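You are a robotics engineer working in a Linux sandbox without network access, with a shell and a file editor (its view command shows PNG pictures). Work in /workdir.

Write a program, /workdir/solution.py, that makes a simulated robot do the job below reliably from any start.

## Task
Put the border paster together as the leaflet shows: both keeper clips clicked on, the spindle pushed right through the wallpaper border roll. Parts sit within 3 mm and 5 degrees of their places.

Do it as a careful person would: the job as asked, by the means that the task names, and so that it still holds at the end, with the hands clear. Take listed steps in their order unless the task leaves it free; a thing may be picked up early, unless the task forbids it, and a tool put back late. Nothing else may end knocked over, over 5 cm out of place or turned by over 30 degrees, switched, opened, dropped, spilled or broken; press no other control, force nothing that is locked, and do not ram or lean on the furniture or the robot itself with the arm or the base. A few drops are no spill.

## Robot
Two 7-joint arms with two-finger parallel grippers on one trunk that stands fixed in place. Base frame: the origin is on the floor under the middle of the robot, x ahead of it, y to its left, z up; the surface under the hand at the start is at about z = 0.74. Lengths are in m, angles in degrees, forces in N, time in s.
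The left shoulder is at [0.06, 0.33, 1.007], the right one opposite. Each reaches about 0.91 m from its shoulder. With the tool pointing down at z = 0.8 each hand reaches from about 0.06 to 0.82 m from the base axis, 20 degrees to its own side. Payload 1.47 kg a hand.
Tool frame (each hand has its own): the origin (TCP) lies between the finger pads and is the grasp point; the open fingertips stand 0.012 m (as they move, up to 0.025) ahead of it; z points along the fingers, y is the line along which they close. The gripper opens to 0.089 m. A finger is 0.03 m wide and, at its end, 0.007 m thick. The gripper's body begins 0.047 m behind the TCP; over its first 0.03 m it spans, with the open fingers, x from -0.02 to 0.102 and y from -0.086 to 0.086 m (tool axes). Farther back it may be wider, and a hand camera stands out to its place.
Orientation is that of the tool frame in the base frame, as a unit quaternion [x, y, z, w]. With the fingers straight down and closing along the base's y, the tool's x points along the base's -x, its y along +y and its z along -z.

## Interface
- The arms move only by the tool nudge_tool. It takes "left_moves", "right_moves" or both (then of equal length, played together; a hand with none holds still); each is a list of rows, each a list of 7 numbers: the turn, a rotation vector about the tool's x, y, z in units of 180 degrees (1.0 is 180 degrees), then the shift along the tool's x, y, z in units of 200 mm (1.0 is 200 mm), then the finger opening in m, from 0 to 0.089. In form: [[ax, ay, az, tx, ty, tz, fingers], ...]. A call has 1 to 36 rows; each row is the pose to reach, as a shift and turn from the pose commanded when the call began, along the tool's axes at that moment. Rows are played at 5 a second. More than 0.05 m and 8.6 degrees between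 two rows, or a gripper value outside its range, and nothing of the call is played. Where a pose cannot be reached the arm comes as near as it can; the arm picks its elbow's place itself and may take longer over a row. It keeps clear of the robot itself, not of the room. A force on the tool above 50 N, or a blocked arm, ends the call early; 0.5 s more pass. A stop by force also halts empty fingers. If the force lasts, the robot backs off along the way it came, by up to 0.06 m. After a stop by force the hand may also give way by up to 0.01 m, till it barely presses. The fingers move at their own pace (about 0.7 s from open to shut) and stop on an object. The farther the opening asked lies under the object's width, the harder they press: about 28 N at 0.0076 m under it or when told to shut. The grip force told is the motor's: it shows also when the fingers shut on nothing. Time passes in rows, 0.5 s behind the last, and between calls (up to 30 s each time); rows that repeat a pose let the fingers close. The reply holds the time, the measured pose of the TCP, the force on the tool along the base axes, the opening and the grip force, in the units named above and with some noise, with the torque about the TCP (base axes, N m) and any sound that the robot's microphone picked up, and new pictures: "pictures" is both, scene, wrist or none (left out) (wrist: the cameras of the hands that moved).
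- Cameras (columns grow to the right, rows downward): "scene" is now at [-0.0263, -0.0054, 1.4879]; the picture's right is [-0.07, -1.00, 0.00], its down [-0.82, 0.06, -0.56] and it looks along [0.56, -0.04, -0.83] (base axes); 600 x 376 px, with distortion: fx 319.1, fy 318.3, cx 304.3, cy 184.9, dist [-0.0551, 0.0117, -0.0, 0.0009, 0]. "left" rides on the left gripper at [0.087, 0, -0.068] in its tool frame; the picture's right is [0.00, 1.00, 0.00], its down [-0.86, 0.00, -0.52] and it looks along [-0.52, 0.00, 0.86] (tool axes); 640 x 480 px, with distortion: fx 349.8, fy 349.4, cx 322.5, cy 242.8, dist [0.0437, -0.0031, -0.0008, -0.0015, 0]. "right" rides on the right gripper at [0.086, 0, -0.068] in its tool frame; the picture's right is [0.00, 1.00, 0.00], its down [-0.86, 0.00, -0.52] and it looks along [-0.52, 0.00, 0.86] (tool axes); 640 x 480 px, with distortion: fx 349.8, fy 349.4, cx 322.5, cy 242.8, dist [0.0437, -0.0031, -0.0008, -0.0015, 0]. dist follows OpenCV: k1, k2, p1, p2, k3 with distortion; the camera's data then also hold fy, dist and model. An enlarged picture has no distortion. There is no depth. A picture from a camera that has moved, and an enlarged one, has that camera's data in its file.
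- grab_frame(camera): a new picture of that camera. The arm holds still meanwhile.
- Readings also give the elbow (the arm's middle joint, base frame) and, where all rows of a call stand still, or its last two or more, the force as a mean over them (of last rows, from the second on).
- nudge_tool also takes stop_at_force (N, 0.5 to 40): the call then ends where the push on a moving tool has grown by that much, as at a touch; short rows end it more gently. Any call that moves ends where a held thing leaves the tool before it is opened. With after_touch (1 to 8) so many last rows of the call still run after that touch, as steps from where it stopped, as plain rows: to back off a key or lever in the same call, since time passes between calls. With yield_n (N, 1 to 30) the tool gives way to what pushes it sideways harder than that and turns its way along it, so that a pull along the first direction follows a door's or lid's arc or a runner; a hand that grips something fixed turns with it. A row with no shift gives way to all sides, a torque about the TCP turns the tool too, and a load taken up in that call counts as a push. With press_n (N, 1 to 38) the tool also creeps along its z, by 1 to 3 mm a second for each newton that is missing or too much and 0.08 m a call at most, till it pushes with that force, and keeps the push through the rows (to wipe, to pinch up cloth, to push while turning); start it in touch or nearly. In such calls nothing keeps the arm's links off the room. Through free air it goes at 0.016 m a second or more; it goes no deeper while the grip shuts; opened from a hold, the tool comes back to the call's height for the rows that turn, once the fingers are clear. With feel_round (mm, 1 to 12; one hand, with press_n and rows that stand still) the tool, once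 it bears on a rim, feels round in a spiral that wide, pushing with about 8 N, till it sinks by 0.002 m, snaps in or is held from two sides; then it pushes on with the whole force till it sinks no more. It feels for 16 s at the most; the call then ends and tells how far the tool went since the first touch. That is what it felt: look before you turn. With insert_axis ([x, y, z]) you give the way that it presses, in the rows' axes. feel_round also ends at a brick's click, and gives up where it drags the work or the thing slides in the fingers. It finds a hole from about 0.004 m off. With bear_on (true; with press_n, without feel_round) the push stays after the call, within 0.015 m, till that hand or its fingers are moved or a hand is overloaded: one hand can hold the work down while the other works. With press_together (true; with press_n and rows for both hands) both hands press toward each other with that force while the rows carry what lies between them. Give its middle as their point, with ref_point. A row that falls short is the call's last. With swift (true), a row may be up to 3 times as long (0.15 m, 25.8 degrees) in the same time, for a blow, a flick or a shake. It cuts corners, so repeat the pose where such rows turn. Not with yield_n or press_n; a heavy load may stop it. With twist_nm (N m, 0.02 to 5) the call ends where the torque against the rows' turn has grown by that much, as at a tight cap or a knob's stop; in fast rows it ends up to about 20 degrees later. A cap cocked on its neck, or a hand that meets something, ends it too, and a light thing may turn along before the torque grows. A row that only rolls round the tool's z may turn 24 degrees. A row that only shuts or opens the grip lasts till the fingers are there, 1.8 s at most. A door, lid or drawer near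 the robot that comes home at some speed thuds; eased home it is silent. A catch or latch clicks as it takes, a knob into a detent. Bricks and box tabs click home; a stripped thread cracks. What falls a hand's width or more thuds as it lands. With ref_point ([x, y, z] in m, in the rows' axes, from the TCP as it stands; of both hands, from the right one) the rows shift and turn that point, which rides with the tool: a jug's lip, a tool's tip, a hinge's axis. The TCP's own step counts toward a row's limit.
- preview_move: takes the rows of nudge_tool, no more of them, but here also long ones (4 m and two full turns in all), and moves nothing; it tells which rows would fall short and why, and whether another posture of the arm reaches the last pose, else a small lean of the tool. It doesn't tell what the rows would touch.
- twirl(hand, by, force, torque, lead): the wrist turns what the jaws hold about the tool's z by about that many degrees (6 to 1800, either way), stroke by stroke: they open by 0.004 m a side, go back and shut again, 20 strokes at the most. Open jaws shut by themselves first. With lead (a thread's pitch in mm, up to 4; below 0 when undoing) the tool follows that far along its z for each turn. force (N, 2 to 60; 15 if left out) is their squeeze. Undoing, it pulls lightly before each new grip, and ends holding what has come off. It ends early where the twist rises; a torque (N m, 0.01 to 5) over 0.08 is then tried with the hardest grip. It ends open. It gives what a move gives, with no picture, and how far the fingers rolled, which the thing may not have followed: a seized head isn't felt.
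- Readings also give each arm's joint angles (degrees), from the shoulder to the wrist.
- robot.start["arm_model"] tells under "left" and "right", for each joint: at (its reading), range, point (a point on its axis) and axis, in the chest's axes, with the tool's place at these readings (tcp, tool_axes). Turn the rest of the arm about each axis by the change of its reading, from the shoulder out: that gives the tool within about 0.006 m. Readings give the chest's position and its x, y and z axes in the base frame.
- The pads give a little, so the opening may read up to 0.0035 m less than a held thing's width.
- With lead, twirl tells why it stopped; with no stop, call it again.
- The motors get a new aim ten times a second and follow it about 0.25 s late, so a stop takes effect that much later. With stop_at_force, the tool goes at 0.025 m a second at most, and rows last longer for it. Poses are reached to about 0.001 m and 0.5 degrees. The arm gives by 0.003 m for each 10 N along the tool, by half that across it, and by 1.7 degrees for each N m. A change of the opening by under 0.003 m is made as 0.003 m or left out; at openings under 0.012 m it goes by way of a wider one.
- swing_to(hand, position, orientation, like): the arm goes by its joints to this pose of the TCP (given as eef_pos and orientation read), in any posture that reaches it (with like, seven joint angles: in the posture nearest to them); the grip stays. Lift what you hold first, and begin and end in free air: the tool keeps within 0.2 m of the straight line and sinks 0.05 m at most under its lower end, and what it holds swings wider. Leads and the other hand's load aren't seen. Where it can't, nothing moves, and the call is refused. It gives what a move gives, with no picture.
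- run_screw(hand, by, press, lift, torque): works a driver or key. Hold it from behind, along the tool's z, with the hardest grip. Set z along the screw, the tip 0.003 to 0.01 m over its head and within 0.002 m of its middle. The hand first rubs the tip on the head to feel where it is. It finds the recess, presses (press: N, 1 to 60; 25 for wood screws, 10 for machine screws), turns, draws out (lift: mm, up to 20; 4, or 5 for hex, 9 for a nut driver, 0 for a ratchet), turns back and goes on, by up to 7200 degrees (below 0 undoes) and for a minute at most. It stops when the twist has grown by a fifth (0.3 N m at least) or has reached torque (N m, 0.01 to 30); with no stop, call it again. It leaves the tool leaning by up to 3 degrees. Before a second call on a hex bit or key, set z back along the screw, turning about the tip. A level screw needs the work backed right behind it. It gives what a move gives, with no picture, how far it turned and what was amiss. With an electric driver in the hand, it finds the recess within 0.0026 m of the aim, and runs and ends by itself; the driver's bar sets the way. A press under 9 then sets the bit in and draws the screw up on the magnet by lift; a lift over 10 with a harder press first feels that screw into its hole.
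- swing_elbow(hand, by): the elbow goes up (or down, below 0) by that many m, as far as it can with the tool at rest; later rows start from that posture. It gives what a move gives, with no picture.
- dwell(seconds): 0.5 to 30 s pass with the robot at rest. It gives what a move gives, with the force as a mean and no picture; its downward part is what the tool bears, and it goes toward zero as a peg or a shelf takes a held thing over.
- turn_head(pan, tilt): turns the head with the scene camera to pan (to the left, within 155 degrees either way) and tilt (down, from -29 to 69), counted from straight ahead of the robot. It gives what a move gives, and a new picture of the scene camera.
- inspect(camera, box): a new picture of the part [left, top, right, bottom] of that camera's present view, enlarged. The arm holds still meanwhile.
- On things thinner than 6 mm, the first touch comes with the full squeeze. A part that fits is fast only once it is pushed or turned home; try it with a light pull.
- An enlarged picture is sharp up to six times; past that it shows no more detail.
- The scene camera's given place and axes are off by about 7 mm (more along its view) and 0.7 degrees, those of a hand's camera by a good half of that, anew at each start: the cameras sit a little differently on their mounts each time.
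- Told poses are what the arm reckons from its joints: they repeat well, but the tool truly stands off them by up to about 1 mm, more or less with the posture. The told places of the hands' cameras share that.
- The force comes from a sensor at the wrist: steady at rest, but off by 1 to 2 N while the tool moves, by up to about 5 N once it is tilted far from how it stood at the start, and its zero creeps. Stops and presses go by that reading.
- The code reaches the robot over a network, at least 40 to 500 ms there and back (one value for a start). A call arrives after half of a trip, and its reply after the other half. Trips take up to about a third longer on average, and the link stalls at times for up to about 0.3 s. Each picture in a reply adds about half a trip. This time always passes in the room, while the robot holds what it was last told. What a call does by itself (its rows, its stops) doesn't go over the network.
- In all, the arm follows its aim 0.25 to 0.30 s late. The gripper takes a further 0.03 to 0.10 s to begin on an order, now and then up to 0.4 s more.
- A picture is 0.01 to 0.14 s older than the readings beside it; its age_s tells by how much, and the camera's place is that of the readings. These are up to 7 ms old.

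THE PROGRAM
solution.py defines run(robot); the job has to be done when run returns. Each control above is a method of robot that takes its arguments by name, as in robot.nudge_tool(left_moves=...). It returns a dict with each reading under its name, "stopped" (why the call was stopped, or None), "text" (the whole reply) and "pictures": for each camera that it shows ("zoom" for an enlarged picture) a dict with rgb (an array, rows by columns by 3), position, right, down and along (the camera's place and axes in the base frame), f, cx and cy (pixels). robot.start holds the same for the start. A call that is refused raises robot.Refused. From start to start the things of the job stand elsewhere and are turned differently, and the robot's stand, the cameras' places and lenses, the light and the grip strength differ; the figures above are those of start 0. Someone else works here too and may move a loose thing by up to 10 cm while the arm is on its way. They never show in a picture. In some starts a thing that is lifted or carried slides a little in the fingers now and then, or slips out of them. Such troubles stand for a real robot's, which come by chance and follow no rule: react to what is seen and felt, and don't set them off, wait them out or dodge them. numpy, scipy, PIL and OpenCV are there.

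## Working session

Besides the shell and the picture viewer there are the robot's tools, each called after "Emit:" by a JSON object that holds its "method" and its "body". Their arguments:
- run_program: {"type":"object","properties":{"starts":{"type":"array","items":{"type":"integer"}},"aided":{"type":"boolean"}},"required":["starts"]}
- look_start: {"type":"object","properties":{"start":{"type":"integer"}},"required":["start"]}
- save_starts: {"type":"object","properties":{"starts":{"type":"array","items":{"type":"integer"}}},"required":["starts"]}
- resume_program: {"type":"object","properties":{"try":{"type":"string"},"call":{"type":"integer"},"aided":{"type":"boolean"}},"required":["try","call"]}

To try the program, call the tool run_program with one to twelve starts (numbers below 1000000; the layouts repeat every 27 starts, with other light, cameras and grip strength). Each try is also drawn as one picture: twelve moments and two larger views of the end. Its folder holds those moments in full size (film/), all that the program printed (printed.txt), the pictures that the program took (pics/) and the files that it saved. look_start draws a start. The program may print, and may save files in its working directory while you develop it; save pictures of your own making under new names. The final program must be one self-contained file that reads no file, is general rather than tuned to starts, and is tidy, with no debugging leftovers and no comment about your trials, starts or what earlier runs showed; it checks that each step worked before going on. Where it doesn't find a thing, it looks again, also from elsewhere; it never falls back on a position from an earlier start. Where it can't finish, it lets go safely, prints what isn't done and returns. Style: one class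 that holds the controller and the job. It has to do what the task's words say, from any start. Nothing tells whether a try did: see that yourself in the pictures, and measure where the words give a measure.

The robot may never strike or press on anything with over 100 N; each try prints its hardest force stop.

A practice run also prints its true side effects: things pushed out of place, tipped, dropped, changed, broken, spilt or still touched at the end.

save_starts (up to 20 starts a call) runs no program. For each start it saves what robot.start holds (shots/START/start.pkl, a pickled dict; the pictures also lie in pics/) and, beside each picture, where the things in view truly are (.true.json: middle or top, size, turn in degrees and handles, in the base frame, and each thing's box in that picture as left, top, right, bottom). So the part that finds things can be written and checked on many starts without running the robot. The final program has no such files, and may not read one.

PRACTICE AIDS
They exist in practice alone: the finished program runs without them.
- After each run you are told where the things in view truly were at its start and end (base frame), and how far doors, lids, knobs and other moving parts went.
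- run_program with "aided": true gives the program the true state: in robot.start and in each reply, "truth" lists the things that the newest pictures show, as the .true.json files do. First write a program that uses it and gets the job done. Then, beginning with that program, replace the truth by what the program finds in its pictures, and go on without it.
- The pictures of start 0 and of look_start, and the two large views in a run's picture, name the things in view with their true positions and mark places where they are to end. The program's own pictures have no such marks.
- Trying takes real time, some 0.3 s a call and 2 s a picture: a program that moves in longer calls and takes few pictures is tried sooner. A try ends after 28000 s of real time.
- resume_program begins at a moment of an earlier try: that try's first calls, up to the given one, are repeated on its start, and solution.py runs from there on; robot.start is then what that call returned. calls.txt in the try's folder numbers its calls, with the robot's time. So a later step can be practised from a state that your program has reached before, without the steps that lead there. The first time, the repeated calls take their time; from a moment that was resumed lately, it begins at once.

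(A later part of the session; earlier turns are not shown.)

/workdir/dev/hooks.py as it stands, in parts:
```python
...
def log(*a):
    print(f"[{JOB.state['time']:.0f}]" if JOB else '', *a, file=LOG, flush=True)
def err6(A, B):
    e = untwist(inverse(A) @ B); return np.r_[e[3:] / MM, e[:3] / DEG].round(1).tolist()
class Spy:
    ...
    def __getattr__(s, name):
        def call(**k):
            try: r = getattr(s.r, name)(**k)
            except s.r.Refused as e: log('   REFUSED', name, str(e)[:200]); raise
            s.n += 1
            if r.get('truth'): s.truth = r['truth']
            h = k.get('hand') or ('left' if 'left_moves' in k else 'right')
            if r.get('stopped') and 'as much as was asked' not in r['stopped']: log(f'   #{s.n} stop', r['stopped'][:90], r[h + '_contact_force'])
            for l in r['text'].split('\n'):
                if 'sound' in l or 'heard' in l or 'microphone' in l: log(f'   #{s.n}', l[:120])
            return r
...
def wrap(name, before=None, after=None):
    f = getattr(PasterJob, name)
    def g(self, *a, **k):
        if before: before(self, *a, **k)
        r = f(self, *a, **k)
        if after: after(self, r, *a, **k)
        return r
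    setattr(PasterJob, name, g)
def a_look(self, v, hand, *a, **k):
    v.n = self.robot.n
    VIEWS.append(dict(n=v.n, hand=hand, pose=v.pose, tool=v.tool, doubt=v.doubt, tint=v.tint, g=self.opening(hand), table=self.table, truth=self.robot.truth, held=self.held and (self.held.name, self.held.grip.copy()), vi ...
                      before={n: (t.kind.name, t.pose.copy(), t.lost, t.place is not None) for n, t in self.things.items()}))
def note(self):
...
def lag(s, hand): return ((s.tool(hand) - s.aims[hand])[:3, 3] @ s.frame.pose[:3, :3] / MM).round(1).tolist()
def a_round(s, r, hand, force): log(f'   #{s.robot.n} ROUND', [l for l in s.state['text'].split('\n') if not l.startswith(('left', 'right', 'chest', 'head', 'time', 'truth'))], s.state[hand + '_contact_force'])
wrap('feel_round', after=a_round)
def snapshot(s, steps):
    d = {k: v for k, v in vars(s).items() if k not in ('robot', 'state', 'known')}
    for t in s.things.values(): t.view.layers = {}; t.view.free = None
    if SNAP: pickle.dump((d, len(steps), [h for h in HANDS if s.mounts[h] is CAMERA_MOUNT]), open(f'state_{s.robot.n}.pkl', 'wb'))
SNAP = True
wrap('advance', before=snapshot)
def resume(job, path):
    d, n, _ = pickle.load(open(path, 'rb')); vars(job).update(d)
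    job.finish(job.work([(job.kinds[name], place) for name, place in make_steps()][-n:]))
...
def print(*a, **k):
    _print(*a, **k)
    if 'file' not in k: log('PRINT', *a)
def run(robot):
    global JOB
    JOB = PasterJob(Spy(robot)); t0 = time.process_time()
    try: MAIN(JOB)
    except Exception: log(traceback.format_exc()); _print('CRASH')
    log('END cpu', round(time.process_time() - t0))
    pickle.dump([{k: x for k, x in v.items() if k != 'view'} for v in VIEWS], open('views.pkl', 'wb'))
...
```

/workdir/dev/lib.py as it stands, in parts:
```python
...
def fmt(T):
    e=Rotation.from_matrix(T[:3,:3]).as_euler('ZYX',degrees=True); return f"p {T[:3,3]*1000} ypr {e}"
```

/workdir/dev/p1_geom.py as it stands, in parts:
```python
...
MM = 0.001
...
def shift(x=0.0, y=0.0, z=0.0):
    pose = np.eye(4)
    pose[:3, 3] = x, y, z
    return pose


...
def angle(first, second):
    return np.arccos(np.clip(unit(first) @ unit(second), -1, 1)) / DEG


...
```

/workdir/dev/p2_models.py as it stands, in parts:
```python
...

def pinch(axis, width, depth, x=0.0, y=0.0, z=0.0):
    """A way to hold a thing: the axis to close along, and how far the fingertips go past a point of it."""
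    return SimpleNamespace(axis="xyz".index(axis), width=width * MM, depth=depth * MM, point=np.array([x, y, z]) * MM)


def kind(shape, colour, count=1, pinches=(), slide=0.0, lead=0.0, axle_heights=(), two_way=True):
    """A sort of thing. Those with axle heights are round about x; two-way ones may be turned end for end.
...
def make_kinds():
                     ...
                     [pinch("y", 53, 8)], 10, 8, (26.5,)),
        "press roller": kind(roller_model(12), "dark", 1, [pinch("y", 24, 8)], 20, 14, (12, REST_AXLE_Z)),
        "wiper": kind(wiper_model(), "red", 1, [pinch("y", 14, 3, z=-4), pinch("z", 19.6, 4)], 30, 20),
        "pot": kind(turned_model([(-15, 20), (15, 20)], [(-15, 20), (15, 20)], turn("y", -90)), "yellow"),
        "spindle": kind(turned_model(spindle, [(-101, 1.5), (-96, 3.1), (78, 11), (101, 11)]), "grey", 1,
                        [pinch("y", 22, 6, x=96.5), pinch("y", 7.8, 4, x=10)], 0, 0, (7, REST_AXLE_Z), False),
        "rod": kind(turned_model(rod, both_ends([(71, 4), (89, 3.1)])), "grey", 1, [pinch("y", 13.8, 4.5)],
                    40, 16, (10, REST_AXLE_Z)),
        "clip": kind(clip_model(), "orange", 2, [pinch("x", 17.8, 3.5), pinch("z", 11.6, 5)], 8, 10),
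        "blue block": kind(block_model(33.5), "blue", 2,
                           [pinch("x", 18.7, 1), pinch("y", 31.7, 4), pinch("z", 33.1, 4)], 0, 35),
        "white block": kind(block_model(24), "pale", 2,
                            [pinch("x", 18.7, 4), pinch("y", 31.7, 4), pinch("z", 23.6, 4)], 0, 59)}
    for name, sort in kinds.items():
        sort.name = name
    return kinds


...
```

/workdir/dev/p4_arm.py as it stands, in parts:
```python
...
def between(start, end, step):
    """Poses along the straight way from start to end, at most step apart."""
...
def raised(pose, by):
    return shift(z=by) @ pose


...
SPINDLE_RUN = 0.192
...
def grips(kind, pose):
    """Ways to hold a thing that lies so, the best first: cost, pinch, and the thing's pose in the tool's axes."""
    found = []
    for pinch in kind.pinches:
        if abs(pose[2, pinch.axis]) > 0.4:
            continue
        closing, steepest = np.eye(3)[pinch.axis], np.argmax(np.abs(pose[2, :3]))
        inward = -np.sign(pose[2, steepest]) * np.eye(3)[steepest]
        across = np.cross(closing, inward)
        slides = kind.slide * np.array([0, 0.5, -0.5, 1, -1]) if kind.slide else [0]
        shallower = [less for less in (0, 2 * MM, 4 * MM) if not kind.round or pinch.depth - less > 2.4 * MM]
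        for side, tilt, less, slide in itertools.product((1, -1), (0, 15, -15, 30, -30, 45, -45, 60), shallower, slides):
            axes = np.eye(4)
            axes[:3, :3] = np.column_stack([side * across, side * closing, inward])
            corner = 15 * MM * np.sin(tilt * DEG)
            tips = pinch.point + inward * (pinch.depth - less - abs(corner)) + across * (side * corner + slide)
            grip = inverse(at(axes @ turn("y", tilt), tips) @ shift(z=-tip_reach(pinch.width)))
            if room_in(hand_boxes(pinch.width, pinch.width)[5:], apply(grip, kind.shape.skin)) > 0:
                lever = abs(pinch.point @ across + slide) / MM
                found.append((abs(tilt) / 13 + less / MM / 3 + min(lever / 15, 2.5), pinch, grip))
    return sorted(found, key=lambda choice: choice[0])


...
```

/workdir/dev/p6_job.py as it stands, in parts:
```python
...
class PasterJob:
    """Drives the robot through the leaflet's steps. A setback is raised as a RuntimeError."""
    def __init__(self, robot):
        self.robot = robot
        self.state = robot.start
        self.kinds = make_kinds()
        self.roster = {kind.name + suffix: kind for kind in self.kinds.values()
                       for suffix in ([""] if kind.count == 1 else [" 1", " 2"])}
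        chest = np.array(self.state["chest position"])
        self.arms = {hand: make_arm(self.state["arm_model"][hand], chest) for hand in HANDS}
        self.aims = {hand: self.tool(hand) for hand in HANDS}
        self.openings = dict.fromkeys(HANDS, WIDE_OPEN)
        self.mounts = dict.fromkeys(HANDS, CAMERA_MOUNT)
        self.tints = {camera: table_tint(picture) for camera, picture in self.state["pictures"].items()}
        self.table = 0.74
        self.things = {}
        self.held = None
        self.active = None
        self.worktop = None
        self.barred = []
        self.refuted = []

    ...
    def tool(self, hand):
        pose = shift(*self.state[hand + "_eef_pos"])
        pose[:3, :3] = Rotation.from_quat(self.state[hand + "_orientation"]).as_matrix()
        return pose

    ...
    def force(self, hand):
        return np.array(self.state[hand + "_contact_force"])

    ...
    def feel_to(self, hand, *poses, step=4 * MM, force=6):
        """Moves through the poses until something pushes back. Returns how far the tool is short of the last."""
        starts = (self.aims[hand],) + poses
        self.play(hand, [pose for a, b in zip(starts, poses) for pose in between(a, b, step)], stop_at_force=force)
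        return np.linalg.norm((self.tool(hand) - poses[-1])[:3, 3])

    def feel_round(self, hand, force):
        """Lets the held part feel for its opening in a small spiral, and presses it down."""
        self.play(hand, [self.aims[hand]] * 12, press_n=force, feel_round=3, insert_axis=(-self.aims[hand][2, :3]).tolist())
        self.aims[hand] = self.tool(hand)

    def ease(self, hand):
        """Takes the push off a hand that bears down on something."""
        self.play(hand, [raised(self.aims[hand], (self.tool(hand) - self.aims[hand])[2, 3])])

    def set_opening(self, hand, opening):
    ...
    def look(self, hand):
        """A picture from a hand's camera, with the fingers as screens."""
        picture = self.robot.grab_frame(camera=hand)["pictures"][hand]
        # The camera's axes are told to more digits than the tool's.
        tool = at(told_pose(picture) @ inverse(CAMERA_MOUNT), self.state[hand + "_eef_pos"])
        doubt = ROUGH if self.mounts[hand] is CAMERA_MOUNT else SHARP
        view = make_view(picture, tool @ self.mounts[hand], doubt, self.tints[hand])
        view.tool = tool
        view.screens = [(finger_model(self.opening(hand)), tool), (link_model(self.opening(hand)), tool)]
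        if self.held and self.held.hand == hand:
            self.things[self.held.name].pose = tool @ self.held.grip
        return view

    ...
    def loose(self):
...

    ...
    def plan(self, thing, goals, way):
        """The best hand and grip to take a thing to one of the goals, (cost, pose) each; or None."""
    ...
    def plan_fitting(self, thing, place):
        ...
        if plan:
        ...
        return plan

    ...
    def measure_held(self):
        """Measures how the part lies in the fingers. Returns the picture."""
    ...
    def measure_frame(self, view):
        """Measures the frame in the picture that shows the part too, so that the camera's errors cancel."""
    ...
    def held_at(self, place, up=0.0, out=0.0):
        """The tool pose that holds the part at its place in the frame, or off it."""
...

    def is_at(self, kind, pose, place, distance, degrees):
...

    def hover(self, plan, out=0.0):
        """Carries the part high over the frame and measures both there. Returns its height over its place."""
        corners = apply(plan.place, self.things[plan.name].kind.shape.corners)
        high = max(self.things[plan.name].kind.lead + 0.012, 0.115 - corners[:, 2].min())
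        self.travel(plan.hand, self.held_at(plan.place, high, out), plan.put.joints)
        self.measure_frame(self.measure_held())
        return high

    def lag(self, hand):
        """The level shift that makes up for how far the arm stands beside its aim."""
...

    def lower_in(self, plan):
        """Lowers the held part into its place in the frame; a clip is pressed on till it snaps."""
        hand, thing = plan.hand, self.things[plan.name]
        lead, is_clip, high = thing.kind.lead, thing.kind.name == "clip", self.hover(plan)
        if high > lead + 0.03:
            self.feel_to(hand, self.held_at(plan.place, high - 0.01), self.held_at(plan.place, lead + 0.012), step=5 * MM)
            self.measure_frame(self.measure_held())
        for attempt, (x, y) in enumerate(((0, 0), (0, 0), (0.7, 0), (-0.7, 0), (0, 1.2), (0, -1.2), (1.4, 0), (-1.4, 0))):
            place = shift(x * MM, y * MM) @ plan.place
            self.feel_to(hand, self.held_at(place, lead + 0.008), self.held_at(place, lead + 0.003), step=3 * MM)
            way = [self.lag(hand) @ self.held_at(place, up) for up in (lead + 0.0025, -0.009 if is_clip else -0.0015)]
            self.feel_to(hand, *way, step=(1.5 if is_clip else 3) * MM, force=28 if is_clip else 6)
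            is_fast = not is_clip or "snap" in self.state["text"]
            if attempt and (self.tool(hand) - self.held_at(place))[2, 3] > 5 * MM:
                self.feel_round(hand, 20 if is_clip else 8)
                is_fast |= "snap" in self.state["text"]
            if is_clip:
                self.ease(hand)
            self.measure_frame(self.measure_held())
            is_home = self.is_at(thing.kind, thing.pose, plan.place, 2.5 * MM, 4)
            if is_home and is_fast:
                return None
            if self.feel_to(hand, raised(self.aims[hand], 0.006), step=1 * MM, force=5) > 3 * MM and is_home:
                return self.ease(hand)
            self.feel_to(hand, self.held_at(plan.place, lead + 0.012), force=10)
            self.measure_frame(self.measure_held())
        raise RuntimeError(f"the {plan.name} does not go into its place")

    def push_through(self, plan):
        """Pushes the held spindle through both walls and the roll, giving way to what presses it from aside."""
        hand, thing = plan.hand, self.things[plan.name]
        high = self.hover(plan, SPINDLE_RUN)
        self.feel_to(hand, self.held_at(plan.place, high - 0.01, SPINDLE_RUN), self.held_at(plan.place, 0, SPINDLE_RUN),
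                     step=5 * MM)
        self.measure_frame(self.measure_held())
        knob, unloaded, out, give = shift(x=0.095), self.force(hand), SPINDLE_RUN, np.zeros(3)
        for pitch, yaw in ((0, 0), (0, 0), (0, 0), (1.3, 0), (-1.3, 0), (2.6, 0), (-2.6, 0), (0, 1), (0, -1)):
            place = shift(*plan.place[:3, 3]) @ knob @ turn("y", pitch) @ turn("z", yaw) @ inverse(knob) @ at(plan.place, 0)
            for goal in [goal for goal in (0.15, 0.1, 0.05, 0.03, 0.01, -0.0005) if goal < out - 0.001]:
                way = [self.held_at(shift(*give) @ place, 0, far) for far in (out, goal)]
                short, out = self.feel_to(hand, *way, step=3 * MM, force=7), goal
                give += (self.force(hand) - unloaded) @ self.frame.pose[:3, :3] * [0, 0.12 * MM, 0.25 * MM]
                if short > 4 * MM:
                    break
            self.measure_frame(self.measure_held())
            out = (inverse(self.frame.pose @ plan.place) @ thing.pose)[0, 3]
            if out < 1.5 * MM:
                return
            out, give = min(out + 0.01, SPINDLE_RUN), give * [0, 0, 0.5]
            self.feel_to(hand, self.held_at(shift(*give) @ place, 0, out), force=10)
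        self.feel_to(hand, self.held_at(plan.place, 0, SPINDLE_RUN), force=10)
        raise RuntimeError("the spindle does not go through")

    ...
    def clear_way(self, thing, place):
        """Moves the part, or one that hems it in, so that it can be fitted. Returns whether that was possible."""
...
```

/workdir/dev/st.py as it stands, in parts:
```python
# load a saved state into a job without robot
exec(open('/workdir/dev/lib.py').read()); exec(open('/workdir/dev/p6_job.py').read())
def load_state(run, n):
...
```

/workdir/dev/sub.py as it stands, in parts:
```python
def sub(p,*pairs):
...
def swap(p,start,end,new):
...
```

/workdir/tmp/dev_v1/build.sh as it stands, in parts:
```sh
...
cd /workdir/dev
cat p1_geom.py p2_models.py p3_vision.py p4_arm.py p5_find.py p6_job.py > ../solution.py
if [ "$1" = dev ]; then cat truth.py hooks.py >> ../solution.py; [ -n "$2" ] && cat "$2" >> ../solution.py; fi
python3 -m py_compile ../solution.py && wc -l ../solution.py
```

View /workdir/tmp/v.png

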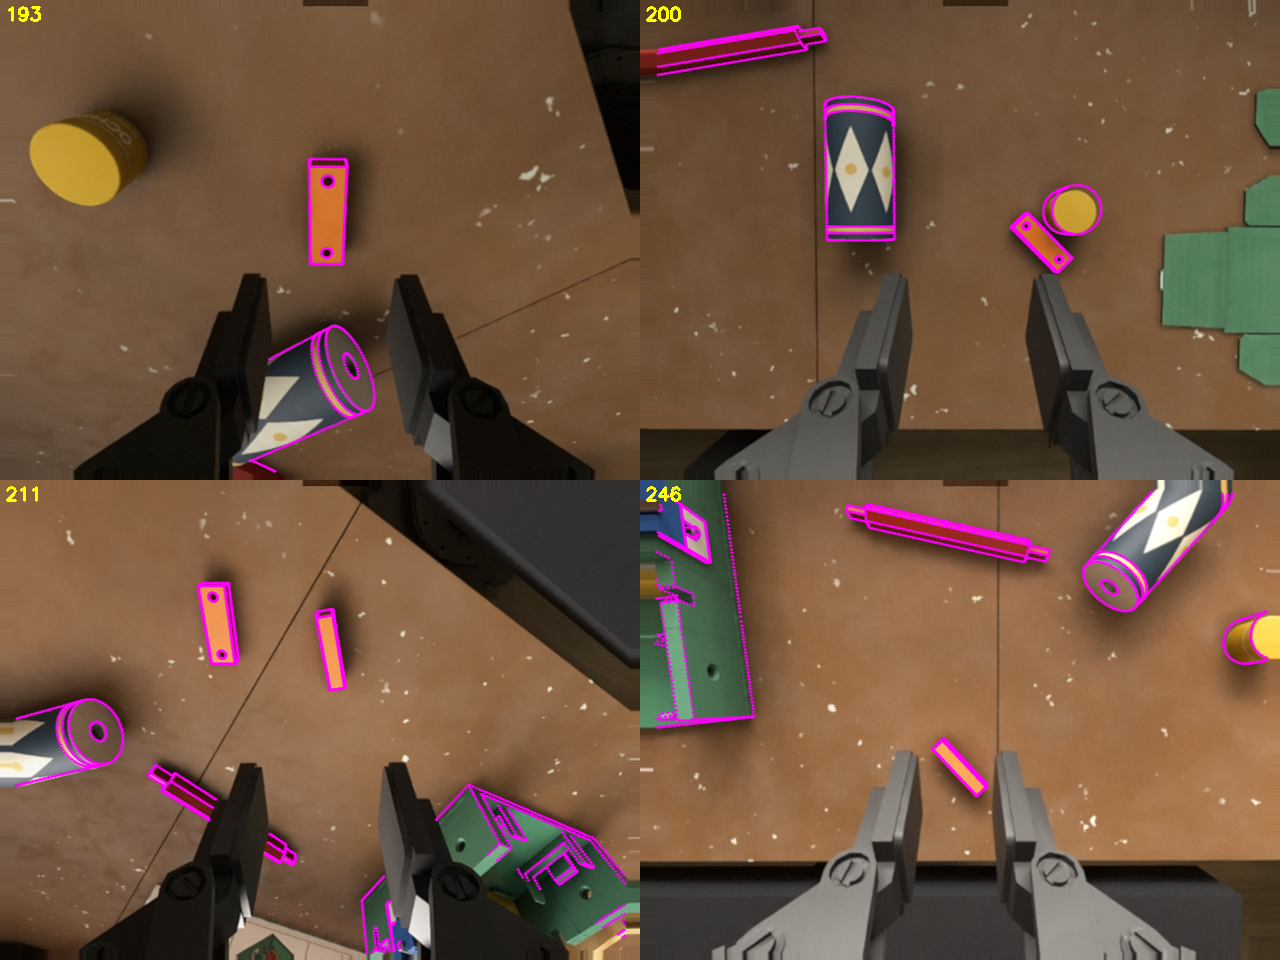

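```bash
cd /workdir/dev; cat sub.py; cat > /tmp/e.py <<'EOF'
exec(open('/workdir/dev/sub.py').read())
sub('p2_models.py','''def pinch(axis, width, depth, x=0.0, y=0.0, z=0.0):
    """A way to hold a thing: the axis to close along, and how far the fingertips go past a point of it."""
    return SimpleNamespace(axis="xyz".index(axis), width=width * MM, depth=depth * MM, point=np.array([x, y, z]) * MM)
''','''def pinch(axis, width, depth, x=0.0, y=0.0, z=0.0, cost=0.0):
    """A way to hold a thing: the axis to close along, and how far the fingertips go past a point of it."""
    return SimpleNamespace(axis="xyz".index(axis), width=width * MM, depth=depth * MM,
                           point=np.array([x, y, z]) * MM, cost=cost)
''','''"orange", 2, [pinch("x", 17.8, 3.5), pinch("z", 11.6, 5)], 8, 10),''','''"orange", 2,
                     [pinch("x", 17.8, 3.5), pinch("y", 55.7, 3.5, cost=3), pinch("z", 11.6, 5)], 8, 10),''')
sub('p4_arm.py','''found.append((abs(tilt) / 13 +''','''found.append((pinch.cost + abs(tilt) / 13 +''')
sub('p6_job.py','''        """Takes the push off a hand that bears down on something."""
        self.play(hand, [raised(self.aims[hand], (self.tool(hand) - self.aims[hand])[2, 3])])
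''','''        """Takes the push or pull off a hand that bears down on something or has hold of it."""
        for _ in range(5):
            if abs(self.force(hand)[2] - self.unloaded[2]) > 2.5:
                self.play(hand, [raised(self.aims[hand], 0.3 * MM * (self.force(hand) - self.unloaded)[2])] * 2)

    def press_till_snap(self, hand):
        """Bears down harder and harder. Returns whether a snap was heard."""
        for _ in range(12):
            if "snap" not in self.state["text"] and self.force(hand)[2] - self.unloaded[2] < 29:
                self.play(hand, [raised(self.aims[hand], -1 * MM), raised(self.aims[hand], -2 * MM)])
        return "snap" in self.state["text"]
''','''        self.held = None
        self.active = None
''','''        self.held = None
        self.unloaded = np.zeros(3)
        self.active = None
''','''        self.measure_frame(self.measure_held())
        return high
''','''        self.measure_frame(self.measure_held())
        self.unloaded = self.force(plan.hand)
        return high
''','''        knob, unloaded, out, give = shift(x=0.095), self.force(hand), SPINDLE_RUN, np.zeros(3)
''','''        knob, self.unloaded, out, give = shift(x=0.095), self.force(hand), SPINDLE_RUN, np.zeros(3)
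''','(self.force(hand) - unloaded) @','(self.force(hand) - self.unloaded) @',
'''        picture = self.robot.grab_frame(camera=hand)["pictures"][hand]
''','''        picture = self.robot.grab_frame(camera=hand)["pictures"][hand]
        for thing in self.things.values():
            thing.view.layers.clear()
''')
swap('p6_job.py','''        for attempt, (x, y) in enumerate(((0, 0), (0, 0), (0.7''','''    def push_through''','''        for attempt, (x, y) in enumerate(((0, 0), (0, 0), (0.7, 0), (-0.7, 0), (0, 1.2), (0, -1.2), (1.4, 0), (-1.4, 0))):
            place = shift(x * MM, y * MM) @ plan.place
            self.feel_to(hand, self.held_at(place, lead + 0.008), self.held_at(place, lead + 0.003), step=3 * MM)
            way = [self.lag(hand) @ self.held_at(place, up) for up in (lead + 0.0025, -0.0015)]
            self.feel_to(hand, *way, step=(1.5 if is_clip else 3) * MM, force=14 if is_clip else 6)
            if (attempt or not is_clip) and (self.tool(hand) - self.held_at(place))[2, 3] > 5 * MM:
                self.feel_round(hand, 8)
            is_low = (self.tool(hand) - self.held_at(place))[2, 3] < 6 * MM
            if is_clip:
                has_snapped = is_low and self.press_till_snap(hand)
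                self.ease(hand)
                if has_snapped:
                    return None
            self.measure_frame(self.measure_held())
            is_home = self.is_at(thing.kind, thing.pose, plan.place, 2.5 * MM, 4)
            if is_home and not is_clip:
                return None
            self.play(hand, between(self.aims[hand], raised(self.aims[hand], 0.005), 1 * MM))
            if is_home and self.force(hand)[2] - self.unloaded[2] < -5:
                return self.ease(hand)
            self.feel_to(hand, self.held_at(plan.place, lead + 0.012), force=10)
            self.measure_frame(self.measure_held())
        raise RuntimeError(f"the {plan.name} does not go into its place")

''')
sub('hooks.py',''', view=v,
''',''',
''','''wrap('feel_round', after=a_round)''','''wrap('feel_round', after=a_round)
wrap('press_till_snap', after=lambda s, r, h: log(f'   #{s.robot.n} press', r, s.state[h + '_contact_force'], 'lag', lag(s, h)))
wrap('ease', after=lambda s, r, h: log(f'   #{s.robot.n} eased', s.state[h + '_contact_force']))
_play = PasterJob.play
def play(s, hand, poses, **o):
    r = _play(s, hand, poses, **o)
    if s.held and s.held.name == 'frame': log(f'   #{s.robot.n} dragplay', len(poses), s.state[hand + '_contact_force'], s.state[hand + '_ft_torque'], 'lag', err6(s.aims[hand], s.tool(hand)))
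    return r
PasterJob.play = play''','''log(f'   #{s.robot.n} ROUND', [l for l in s.state['text'].split('\\n') if not l.startswith(('left', 'right', 'chest', 'head', 'time', 'truth'))], s.state[hand + '_contact_force'])''','''log(f'   #{s.robot.n} ROUND', [l[-32:] for l in s.state['text'].split('\\n') if 'first touch' in l], (s.state['stopped'] or '')[30:80])''',
'''if r.get('stopped') and 'as much as was asked' not in r['stopped']:''','''if r.get('stopped') and 'as much as was asked' not in r['stopped'] and 'feel_round' not in k:''',
'''    log('END cpu', round(time.process_time() - t0))''','''    import resource; log('END cpu', round(time.process_time() - t0), 'MB', resource.getrusage(0).ru_maxrss // 1024)''')
EOF
python3 /tmp/e.py; cd ..; dev/build.sh dev
cat > /tmp/a.py <<'EOF'
exec(open('/workdir/dev/st.py').read())
for run,n in (('015_start68',243),('015_start71',200)):
    job,steps=load_state(run,n); t0=time.time()
    t=[t for t in job.loose() if t.kind.name=='clip'][0]; t.lost=False
    p=job.plan_fitting(t,steps[0][1]); print(p and (p.hand,p.cost,p.pinch.axis,angle(p.pick.tool[:3,2],np.array([0,0,-1.])),angle(p.put.tool[:3,2],np.array([0,0,-1.]))),time.time()-t0)
    job.set_aside=lambda t,pose:print('aside',t.name,fmt(pose))
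    print(job.clear_way(t,steps[0][1]),time.time()-t0)
EOF
python3 /tmp/a.py
```

```text
def sub(p,*pairs):
    p='/workdir/dev/'+p; s=open(p).read()
    for a,b in zip(pairs[::2],pairs[1::2]):
        assert s.count(a)==1,(p,a,s.count(a))
        s=s.replace(a,b)
    open(p,'w').write(s)
def swap(p,start,end,new):
    p='/workdir/dev/'+p; s=open(p).read(); assert s.count(start)==1,(start,s.count(start))
    a=s.index(start); b=s.index(end,a) if end else len(s)
    open(p,'w').write(s[:a]+new+s[b:])
1942 ../solution.py
('left', np.float64(6.656175063422443), 1, np.float64(30.01298600248737), np.float64(60.03370533869902)) 9.051106452941895
False 122.06667065620422
('right', np.float64(3.366666666666666), 1, np.float64(0.021057640005946836), np.float64(0.10679218250235079)) 0.583498477935791
aside clip 2 p [ 505.85 -214.3   746.5 ] ypr [88.18  0.    0.  ]
True 3.5860462188720703
```

Emit:
{"method": "run_program", "body": {"starts": [57,59,63,64,66,72], "aided": true}}

```text
start 57: the program ran to its end; ended at 702 s after 299 calls; force stops 0; side effects: none; picture: runs/016_start57/film.png
truly, at the start (base frame, m): paster frame middle [0.448, -0.016, 0.791], turned 179.0 degrees; paste trough middle [0.464, -0.231, 0.756], turned -72.0 degrees; white bearing block middle [0.273, 0.062, 0.752], turned -158.0 degrees; blue bearing block middle [0.332, 0.127, 0.757], turned -68.0 degrees; white bearing block middle [0.347, -0.208, 0.752], turned -177.0 degrees; blue bearing block middle [0.674, -0.262, 0.757], turned -64.0 degrees; ribbed paste roller middle [0.289, 0.287, 0.772], turned -100.0 degrees; press roller middle [0.358, 0.275, 0.772], turned -100.0 degrees; guide rod middle [0.451, 0.257, 0.753], turned 120.0 degrees; roll spindle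 middle [0.475, 0.247, 0.772], turned -100.0 degrees; wiper bar middle [0.538, -0.275, 0.75], turned -92.0 degrees; wallpaper border roll middle [0.32, -0.457, 0.766], turned 36.0 degrees; keeper clip middle [0.259, -0.204, 0.746], turned -87.0 degrees; keeper clip middle [0.266, -0.351, 0.746], turned 18.0 degrees; roller rest middle [0.383, 0.27, 0.758], turned -100.0 degrees; leaflet middle [0.701, 0.091, 0.873], turned -85.0 degrees
truly, at the end (base frame, m): paster frame middle [0.448, -0.016, 0.791], turned 179.0 degrees; paste trough middle [0.448, 0.019, 0.764], turned -1.0 degrees; white bearing block middle [0.273, 0.062, 0.752], turned -158.0 degrees; blue bearing block middle [0.332, 0.127, 0.757], turned -68.0 degrees; white bearing block middle [0.347, -0.208, 0.752], turned -177.0 degrees; blue bearing block middle [0.674, -0.262, 0.757], turned -64.0 degrees; ribbed paste roller middle [0.289, 0.287, 0.772], turned -100.0 degrees; press roller middle [0.358, 0.275, 0.772], turned -100.0 degrees; guide rod middle [0.451, 0.257, 0.753], turned 120.0 degrees; roll spindle middle [0.475, 0.247, 0.772], turned -100.0 degrees; wiper bar middle [0.538, -0.275, 0.75], turned -92.0 degrees; wallpaper border roll middle [0.32, -0.457, 0.766], turned 36.0 degrees; keeper clip middle [0.259, -0.204, 0.746], turned -87.0 degrees; keeper clip middle [0.266, -0.351, 0.746], turned 18.0 degrees; yellow tester pot middle [0.395, -0.56, 0.755], turned -60.0 degrees; green mailer left inner wall middle [0.336, -0.676, 0.741], turned to -0.0 degrees (shut 90.0, open 0.0)
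truly, parts that move: green mailer left inner wall turns from 90 (shut) to 0 (open) degrees: -0 at the start, -0 to -0 on the way, -0 at the end
Setback: the trough did not stay at its place.
Setback: the trough is not where it was seen.
Setback: the trough is not where it was seen.
Setback: the trough is not where it was seen.
Setback: the trough is not where it was seen.
Setback: the trough is not where it was seen.
Setback: the trough is not where it was seen.
Not done: trough, white block, white block, paste roller, blue block, blue block, press roller, clip, clip, wiper, rod, roll, spindle

start 59: the program ran to its end; ended at 623 s after 333 calls; force stops 0; side effects: none; picture: runs/016_start59/film.png
truly, at the start (base frame, m): paster frame middle [0.426, 0.078, 0.791], turned 15.0 degrees; paste trough middle [0.484, -0.143, 0.756], turned 84.0 degrees; white bearing block middle [0.287, 0.204, 0.752], turned -7.0 degrees; blue bearing block middle [0.295, -0.159, 0.757], turned 163.0 degrees; white bearing block middle [0.288, 0.007, 0.752], turned 173.0 degrees; blue bearing block middle [0.352, -0.196, 0.757], turned -149.0 degrees; ribbed paste roller middle [0.358, 0.409, 0.772], turned -108.0 degrees; press roller middle [0.425, 0.388, 0.772], turned -108.0 degrees; guide rod middle [0.508, 0.356, 0.753], turned 26.0 degrees; roll spindle middle [0.537, 0.344, 0.772], turned -108.0 degrees; wiper bar middle [0.587, -0.15, 0.75], turned -121.0 degrees; wallpaper border roll middle [0.475, -0.358, 0.766], turned 77.0 degrees; keeper clip middle [0.359, -0.131, 0.746], turned -44.0 degrees; keeper clip middle [0.386, -0.282, 0.746], turned 177.0 degrees; leaflet middle [0.77, 0.014, 0.873], turned -92.0 degrees; white work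 shorts middle [0.515, 0.878, 0.773], its own corners (two of the hem, then the upper outer ends) [[0.468, 0.888, 0.741], [0.474, 0.771, 0.741], [0.583, 0.756, 0.745], [0.608, 0.905, 0.743]], the middle of its top edge [0.537, 0.801, 0.741], 18% lying open
truly, at the end (base frame, m): paster frame middle [0.42, 0.062, 0.791], turned 28.0 degrees; paste trough middle [0.436, 0.031, 0.764], turned 28.0 degrees; white bearing block middle [0.367, -0.005, 0.788], turned -152.0 degrees; blue bearing block middle [0.505, 0.068, 0.817], turned 28.0 degrees; white bearing block middle [0.505, 0.067, 0.788], turned -152.0 degrees; blue bearing block middle [0.367, -0.005, 0.817], turned -152.0 degrees; ribbed paste roller middle [0.436, 0.031, 0.792], turned -153.0 degrees; press roller middle [0.435, 0.031, 0.826], turned -152.0 degrees; guide rod middle [0.412, 0.076, 0.8], turned 28.0 degrees; roll spindle middle [0.394, 0.126, 0.784], turned 28.0 degrees; wiper bar middle [0.458, -0.012, 0.796], turned 28.0 degrees; wallpaper border roll middle [0.388, 0.122, 0.785], turned 28.0 degrees; keeper clip middle [0.505, 0.068, 0.84], turned -152.0 degrees; keeper clip middle [0.367, -0.005, 0.84], turned 28.0 degrees; green mailer left wall top middle [0.386, -0.605, 0.741], turned to -0.0 degrees (shut 90.0, open 0.0); green mailer left inner wall middle [0.386, -0.576, 0.741], turned to -0.0 degrees (shut 90.0, open 0.0)
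truly, parts that move: green mailer left wall top turns from 90 (shut) to 0 (open) degrees: -0 at the start, -0 to -0 on the way, -0 at the end; green mailer left inner wall turns from 90 (shut) to 0 (open) degrees: -0 at the start, -0 to -0 on the way, -0 at the end
Setback: the fingers missed the white block 1.
The paster is put together.

start 63: the program ran to its end; ended at 581 s after 322 calls; force stops 0; side effects: none; picture: runs/016_start63/film.png
truly, at the start (base frame, m): paster frame middle [0.417, 0.0, 0.791], turned 89.0 degrees; paste trough middle [0.368, -0.175, 0.756], turned 35.0 degrees; white bearing block middle [0.343, -0.363, 0.752], turned -58.0 degrees; blue bearing block middle [0.255, 0.114, 0.757], turned -72.0 degrees; white bearing block middle [0.575, -0.273, 0.752], turned 161.0 degrees; blue bearing block middle [0.359, -0.313, 0.757], turned 106.0 degrees; ribbed paste roller middle [0.333, 0.281, 0.772], turned -105.0 degrees; press roller middle [0.401, 0.263, 0.772], turned -105.0 degrees; guide rod middle [0.26, 0.234, 0.747], turned -86.0 degrees; roll spindle middle [0.516, 0.226, 0.772], turned -105.0 degrees; wiper bar middle [0.567, -0.145, 0.75], turned 92.0 degrees; wallpaper border roll middle [0.565, -0.408, 0.766], turned -61.0 degrees; keeper clip middle [0.258, -0.256, 0.746], turned 9.0 degrees; keeper clip middle [0.256, -0.405, 0.746], turned 150.0 degrees; roller rest middle [0.425, 0.257, 0.758], turned -105.0 degrees; leaflet middle [0.722, -0.043, 0.873], turned -88.0 degrees
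truly, at the end (base frame, m): paster frame middle [0.397, -0.027, 0.791], turned 116.0 degrees; paste trough middle [0.429, -0.013, 0.764], turned 116.0 degrees; white bearing block middle [0.395, 0.058, 0.788], turned -64.0 degrees; blue bearing block middle [0.462, -0.083, 0.817], turned -64.0 degrees; white bearing block middle [0.462, -0.083, 0.788], turned -64.0 degrees; blue bearing block middle [0.395, 0.058, 0.817], turned 116.0 degrees; ribbed paste roller middle [0.429, -0.013, 0.792], turned -64.0 degrees; press roller middle [0.428, -0.013, 0.826], turned -64.0 degrees; guide rod middle [0.383, -0.034, 0.8], turned -64.0 degrees; roll spindle middle [0.333, -0.05, 0.784], turned 116.0 degrees; wiper bar middle [0.472, 0.007, 0.796], turned 116.0 degrees; wallpaper border roll middle [0.336, -0.056, 0.785], turned -64.0 degrees; keeper clip middle [0.463, -0.082, 0.84], turned 116.0 degrees; keeper clip middle [0.395, 0.058, 0.84], turned -64.0 degrees; green mailer left inner wall middle [0.336, -0.626, 0.741], turned to -0.0 degrees (shut 90.0, open 0.0); yellow tester pot middle [0.395, -0.51, 0.755], turned -60.0 degrees
truly, parts that move: green mailer left inner wall turns from 90 (shut) to 0 (open) degrees: -0 at the start, -0 to -0 on the way, -0 at the end; green mailer left lid wing turns from 90 (shut) to 0 (open) degrees: 0 at the start, 0 to 0 on the way, 0 at the end
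The paster is put together.

start 64: the program ran to its end; ended at 888 s after 372 calls; force stops 0; side effects: none; picture: runs/016_start64/film.png
truly, at the start (base frame, m): paster frame middle [0.478, -0.019, 0.791], turned 0.0 degrees; paste trough middle [0.47, -0.219, 0.756], turned -87.0 degrees; white bearing block middle [0.319, 0.097, 0.752], turned 41.0 degrees; blue bearing block middle [0.603, 0.083, 0.757], turned 19.0 degrees; white bearing block middle [0.345, -0.186, 0.752], turned 145.0 degrees; blue bearing block middle [0.33, -0.299, 0.757], turned 4.0 degrees; ribbed paste roller middle [0.356, 0.248, 0.772], turned -92.0 degrees; press roller middle [0.426, 0.246, 0.772], turned -92.0 degrees; guide rod middle [0.556, 0.224, 0.75], turned 35.0 degrees; roll spindle middle [0.545, 0.235, 0.772], turned -92.0 degrees; wiper bar middle [0.655, -0.297, 0.75], turned -157.0 degrees; wallpaper border roll middle [0.447, -0.457, 0.766], turned 15.0 degrees; keeper clip middle [0.391, -0.279, 0.746], turned -33.0 degrees; keeper clip middle [0.349, -0.41, 0.746], turned 37.0 degrees; roller rest middle [0.451, 0.245, 0.758], turned -92.0 degrees
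truly, at the end (base frame, m): paster frame middle [0.505, -0.022, 0.791], turned 4.0 degrees; paste trough middle [0.507, -0.056, 0.764], turned -176.0 degrees; white bearing block middle [0.43, -0.063, 0.788], turned 4.0 degrees; blue bearing block middle [0.586, -0.051, 0.817], turned 4.0 degrees; white bearing block middle [0.586, -0.051, 0.788], turned 4.0 degrees; blue bearing block middle [0.43, -0.063, 0.817], turned 4.0 degrees; ribbed paste roller middle [0.507, -0.057, 0.792], turned -175.0 degrees; press roller middle [0.507, -0.056, 0.826], turned -176.0 degrees; guide rod middle [0.556, 0.224, 0.75], turned 35.0 degrees; roll spindle middle [0.545, 0.235, 0.772], turned -92.0 degrees; wiper bar middle [0.655, -0.297, 0.75], turned -157.0 degrees; wallpaper border roll middle [0.447, -0.457, 0.766], turned 15.0 degrees; keeper clip middle [0.43, -0.063, 0.84], turned -176.0 degrees; keeper clip middle [0.586, -0.051, 0.84], turned -176.0 degrees; yellow tester pot middle [0.445, -0.56, 0.755], turned -60.0 degrees; green mailer left inner wall middle [0.386, -0.676, 0.741], turned to -0.0 degrees (shut 90.0, open 0.0)
truly, parts that move: green mailer left inner wall turns from 90 (shut) to 0 (open) degrees: -0 at the start, -0 to -0 on the way, -0 at the end; green mailer left lid wing turns from 90 (shut) to 0 (open) degrees: 0 at the start, 0 to 0 on the way, 0 at the end
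Setback: the arm did not get to its pose.
Setback: the arm did not get to its pose.
Setback: the clip 1 slipped out of the fingers.
Setback: the clip is nowhere to be seen.
Setback: found no way to take the clip.
Setback: found no way to take the clip.
Setback: found no way to take the clip.
Not done: clip, wiper, rod, roll, spindle

start 66: the program ran to its end; ended at 656 s after 318 calls; force stops 0; side effects: none; picture: runs/016_start66/film.png
truly, at the start (base frame, m): paster frame middle [0.455, 0.099, 0.791], turned 78.0 degrees; paste trough middle [0.324, -0.086, 0.756], turned -2.0 degrees; white bearing block middle [0.421, -0.109, 0.752], turned -165.0 degrees; blue bearing block middle [0.422, -0.262, 0.757], turned -116.0 degrees; white bearing block middle [0.348, -0.26, 0.752], turned 2.0 degrees; blue bearing block middle [0.298, 0.077, 0.757], turned 2.0 degrees; ribbed paste roller middle [0.329, 0.349, 0.772], turned -96.0 degrees; press roller middle [0.399, 0.342, 0.772], turned -96.0 degrees; guide rod middle [0.459, 0.336, 0.772], turned -96.0 degrees; roll spindle middle [0.518, 0.323, 0.772], turned -96.0 degrees; wiper bar middle [0.551, -0.16, 0.75], turned -108.0 degrees; wallpaper border roll middle [0.44, -0.361, 0.766], turned -13.0 degrees; keeper clip middle [0.321, -0.194, 0.746], turned -28.0 degrees; keeper clip middle [0.266, -0.292, 0.746], turned -95.0 degrees; roller rest middle [0.424, 0.34, 0.758], turned -96.0 degrees; leaflet middle [0.744, 0.04, 0.873], turned -80.0 degrees
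truly, at the end (base frame, m): paster frame middle [0.424, 0.061, 0.791], turned 118.0 degrees; paste trough middle [0.455, 0.077, 0.764], turned 118.0 degrees; white bearing block middle [0.492, 0.009, 0.788], turned -62.0 degrees; blue bearing block middle [0.418, 0.146, 0.817], turned 118.0 degrees; blue bearing block middle [0.492, 0.009, 0.817], turned 118.0 degrees; ribbed paste roller middle [0.455, 0.076, 0.792], turned -62.0 degrees; press roller middle [0.455, 0.076, 0.826], turned -62.0 degrees; guide rod middle [0.411, 0.052, 0.8], turned -62.0 degrees; roll spindle middle [0.361, 0.035, 0.784], turned 118.0 degrees; wiper bar middle [0.497, 0.099, 0.796], turned -62.0 degrees; wallpaper border roll middle [0.365, 0.03, 0.785], turned -62.0 degrees; keeper clip middle [0.418, 0.146, 0.84], turned 118.0 degrees; keeper clip middle [0.492, 0.009, 0.84], turned 118.0 degrees; green mailer left wall top middle [0.336, -0.605, 0.741], turned to -0.0 degrees (shut 90.0, open 0.0); green mailer left inner wall middle [0.336, -0.576, 0.741], turned to -0.0 degrees (shut 90.0, open 0.0); green mailer left outer wall middle [0.336, -0.635, 0.741], turned to -0.0 degrees (shut 90.0, open 0.0)
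truly, parts that move: green mailer left wall top turns from 90 (shut) to 0 (open) degrees: -0 at the start, -0 to -0 on the way, -0 at the end; green mailer left inner wall turns from 90 (shut) to 0 (open) degrees: -0 at the start, -0 to -0 on the way, -0 at the end; green mailer left outer wall turns from 90 (shut) to 0 (open) degrees: -0 at the start, -0 to -0 on the way, -0 at the end
The paster is put together.

start 72: the program ran to its end; ended at 694 s after 384 calls; force stops 0; side effects: none; picture: runs/016_start72/film.png
truly, at the start (base frame, m): paster frame middle [0.504, 0.031, 0.791], turned 87.0 degrees; paste trough middle [0.57, -0.152, 0.756], turned -102.0 degrees; white bearing block middle [0.658, -0.153, 0.752], turned -124.0 degrees; blue bearing block middle [0.385, -0.345, 0.757], turned 5.0 degrees; white bearing block middle [0.48, -0.126, 0.752], turned 19.0 degrees; blue bearing block middle [0.652, 0.037, 0.757], turned -148.0 degrees; ribbed paste roller middle [0.463, 0.26, 0.772], turned -87.0 degrees; press roller middle [0.533, 0.264, 0.772], turned -87.0 degrees; guide rod middle [0.666, 0.285, 0.75], turned -150.0 degrees; roll spindle middle [0.653, 0.263, 0.772], turned -87.0 degrees; wiper bar middle [0.72, -0.344, 0.75], turned 83.0 degrees; wallpaper border roll middle [0.59, -0.356, 0.766], turned 160.0 degrees; keeper clip middle [0.448, -0.343, 0.746], turned -66.0 degrees; keeper clip middle [0.443, -0.427, 0.746], turned -134.0 degrees; roller rest middle [0.558, 0.265, 0.758], turned -87.0 degrees
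truly, at the end (base frame, m): paster frame middle [0.502, 0.031, 0.791], turned 87.0 degrees; paste trough middle [0.537, 0.029, 0.764], turned -93.0 degrees; ribbed paste roller middle [0.537, 0.028, 0.792], turned -93.0 degrees; press roller middle [0.536, 0.028, 0.826], turned -93.0 degrees; guide rod middle [0.666, 0.291, 0.75], turned -148.0 degrees; roll spindle middle [0.464, 0.251, 0.772], turned -87.0 degrees; wiper bar middle [0.585, 0.027, 0.796], turned 87.0 degrees; wallpaper border roll middle [0.59, -0.356, 0.766], turned 160.0 degrees; keeper clip middle [0.532, -0.049, 0.84], turned -93.0 degrees; keeper clip middle [0.541, 0.107, 0.84], turned -93.0 degrees; green mailer left inner wall middle [0.486, -0.676, 0.741], turned to -0.0 degrees (shut 90.0, open 0.0); green mailer left front ear middle [0.415, -0.745, 0.741], turned to -0.0 degrees (shut 90.0, open 0.0); green mailer left wall top middle [0.486, -0.705, 0.741], turned to -0.0 degrees (shut 90.0, open 0.0); yellow tester pot middle [0.545, -0.56, 0.755], turned -60.0 degrees; green mailer left outer wall middle [0.486, -0.735, 0.741], turned to -0.0 degrees (shut 90.0, open 0.0); green mailer left back ear middle [0.558, -0.745, 0.741], turned to 0.0 degrees (shut 90.0, open 0.0)
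truly, parts that move: green mailer left inner wall turns from 90 (shut) to 0 (open) degrees: -0 at the start, -0 to -0 on the way, -0 at the end; green mailer left front ear turns from 90 (shut) to 0 (open) degrees: -0 at the start, -0 to -0 on the way, -0 at the end; green mailer left wall top turns from 90 (shut) to 0 (open) degrees: -0 at the start, -0 to -0 on the way, -0 at the end; green mailer left outer wall turns from 90 (shut) to 0 (open) degrees: -0 at the start, -0 to -0 on the way, -0 at the end; green mailer left back ear turns from 90 (shut) to 0 (open) degrees: 0 at the start, 0 to 0 on the way, 0 at the end
Setback: the rod does not go into its place.
Setback: the fingers missed the rod.
Setback: the fingers missed the rod.
Setback: the rod slipped out of the fingers.
Setback: the fingers missed the rod.
Setback: the fingers missed the rod.
Not done: rod, roll, spindle
```

```bash
cd /workdir; cat > dev/lg.sh <<'EOF'
#!/bin/bash
# lg.sh RUN [from-pattern [lines]] : log, shortened
f=/workdir/runs/$1/log.txt
if [ -n "$2" ]; then grep -m1 -A${3:-40} -- "$2" $f | cut -c1-190; else grep -E "PRINT|TRUTH|ASIDE|DRAG|drag|SEARCH|END|REFUSED|Error|stop stopped" $f | cut -c1-170; fi
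EOF
chmod +x dev/lg.sh; echo == 57; dev/lg.sh 016_start57 "STEP trough" 16; for s in 59 63 66; do echo == $s; dev/lg.sh 016_start$s; done; grep -h "press \|eased" runs/016_*/log.txt | cut -c1-110
```

```text
== 57
[75] STEP trough #37
[110]   #40 TRUTH trough is 55 off, at [0.41, -0.228, 0.756] -69.0 0
[110]   #40 TRUTH paste roller is 593 off, at [0.289, 0.287, 0.772] -100.0 0
[110]   #40 discover trough new trough[0, 1, 1] unfound []
[110]   #40 observe trough [0, 1, 1] moved trough55
[123]   took right cost 0.5 tilt 0 gaps 24/8 g 56.0 F 27.5 q [16, 4, 0, 151, 0, 26, 86]
[129]   #50 held 0.81/318 slid [-0.6, 0.3, -0.3] off [0.4, 0.8, 106.9, -0.0, -0.3, -0.2] lag [0.2, 0.5, -0.4]
[135]   #52 held 0.84/258 slid [-0.0, 0.0, 0.1] off [-0.3, 0.1, 20.2, 0.1, 0.2, -0.1] lag [-0.4, 0.2, 0.7]
[140]   #55 held 0.87/235 slid [0.1, -0.0, 0.0] off [-0.2, 0.5, -0.0, 0.0, 0.0, -0.1] lag [0.2, -0.1, 1.0]
[153] PRINT Setback: the trough did not stay at its place.
[153] STEP trough #63
[158]   #66 discover trough new unfound ['trough']
[158] PRINT Setback: the trough is not where it was seen.
[158] SEARCH trough #66
[162]   #68 discover trough new unfound ['trough']
[167]   #70 discover trough new unfound ['trough']
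[173]   #72 discover trough new unfound ['trough']
== 59
[188] PRINT Setback: the fingers missed the white block 1.
[188] SEARCH white block 1 #83
[462] ASIDE spindle #243 [355. 403. 771.] -108
[515] DRAG #277 [-78.  60.  64.] [-7.5, -12.9, 0.0, 0.0, 0.0, 15.0]
[530]    #284 dragplay 14 [-2.4, 3.7, 0.4] [0.06, 0.1, -0.71] lag [0.4, -0.4, 0.4, -0.0, 0.3, 1.4]
[534]   dragged [419.49  63.26 740.25] 27.91 [-1, 1, 0]
[623] PRINT The paster is put together.
[623] END cpu 197 MB 272
== 63
[452] DRAG #253 [78. 60. 64.] [-23.4, 17.9, 0.0, 0.0, 0.0, 30.0]
[475]    #261 dragplay 28 [0.0, 1.3, -0.2] [-0.06, -0.19, -0.77] lag [-0.3, 0.2, 0.3, -0.2, -0.1, 1.6]
[479]   dragged [397.79 -27.19 740.74] 115.88 [1, 0, 1]
[580] PRINT The paster is put together.
[580] END cpu 190 MB 275
== 66
[527] DRAG #260 [78. 60. 64.] [-37.8, 21.8, 0.0, 0.0, 0.0, 45.0]
[554]    #269 dragplay 42 [0.6, 3.0, 1.1] [-0.01, 0.2, -0.85] lag [-1.1, 0.8, -0.9, 0.1, -0.2, 1.4]
[558]   dragged [423.98  60.35 739.8 ] 118.39 [0, -1, 0]
[656] PRINT The paster is put together.
[656] END cpu 267 MB 277
[75]   #37 discover  new white block 1[1, 0, 0] roll[-1, 0, 1] press roller[1, -1, 0] clip 1[0, 1, 0] wiper[1,
[702] PRINT Not done: trough, white block, white block, paste roller, blue block, blue block, press roller, cl
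[75]   #37 discover  new white block 1[0, 1, -1] paste roller[0, 1, -1] roll[1, -1, 1] clip 1[0, -1, 0] spindl
[310] STEP press roller #158
[376]    #190 press True [-5.0, 5.0, 19.2] lag [0.5, -0.6, 9.0]
[379]    #193 eased [2.6, -0.2, 2.6]
[414]    #214 press True [-8.9, 5.2, 19.8] lag [-0.2, -0.3, 11.7]
[418]    #218 eased [0.3, -0.3, 0.7]
[70]   #37 discover  new rod[0, -1, 2] clip 1[0, 1, 0] spindle[1, 1, 0] roll[-1, 0, 1] blue block 1[0, 0, -1] 
[296] STEP press roller #154
[351]    #187 press True [-6.4, 7.8, 17.5] lag [0.3, -0.6, 10.3]
[354]    #190 eased [1.4, 0.1, 2.1]
[383]    #208 press True [-6.6, 4.7, 14.4] lag [0.0, 0.1, 7.6]
[385]    #210 eased [-0.9, 0.1, 2.1]
[81]   #37 discover  new roll[0, 0, 1] white block 1[1, -1, 0] press roller[1, -1, 1] spindle[1, 0, 1] blue bl
[359] STEP press roller #168
[436]    #201 press True [-6.5, -3.7, 16.2] lag [-0.1, -0.0, 8.0]
[440]    #204 eased [-0.5, -0.1, 2.1]
[470]    #220 press True [-1.6, 1.4, -12.0] lag [-1.6, 0.3, 0.0]
[475]    #224 eased [-1.9, 0.5, 0.8]
[512]   #242 TRUTH press roller is 28 off, at [0.507, -0.056, 0.826] -176.0 0
[81]   #37 discover  new paste roller[0, -1, 0] roll[-1, 1, 0] clip 1[0, 0, 1] white block 1[0, 0, 0] wiper[-1
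[346] STEP press roller #157
[409]    #189 press True [-3.2, 3.3, 14.4] lag [-0.1, -1.1, 8.4]
[413]    #192 eased [2.9, -0.6, 0.4]
[449]    #213 press True [-6.5, 1.6, 18.7] lag [-0.5, -0.6, 10.0]
[453]    #216 eased [2.2, -1.9, 1.6]
[558]   #273 observe frame [0, -1, 0] moved frame5 paste roller6 clip 19 white block 15 wiper8 blue block 19 t
[68]   #37 discover  new paste roller[0, 1, -1] clip 1[-1, 0, -1] spindle[0, 2, 0] roll[0, 1, 0] blue block 1[
[289] STEP press roller #153
[346]    #186 press True [-4.3, -5.0, 17.1] lag [-0.7, -1.0, 10.2]
[349]    #189 eased [1.6, -1.9, 2.3]
[376]    #205 eased [-0.2, -0.6, 0.9]
[399]    #219 press True [-10.0, -10.4, 19.5] lag [-0.2, 0.1, 12.7]
[403]    #223 eased [-1.4, -2.0, 2.4]
```

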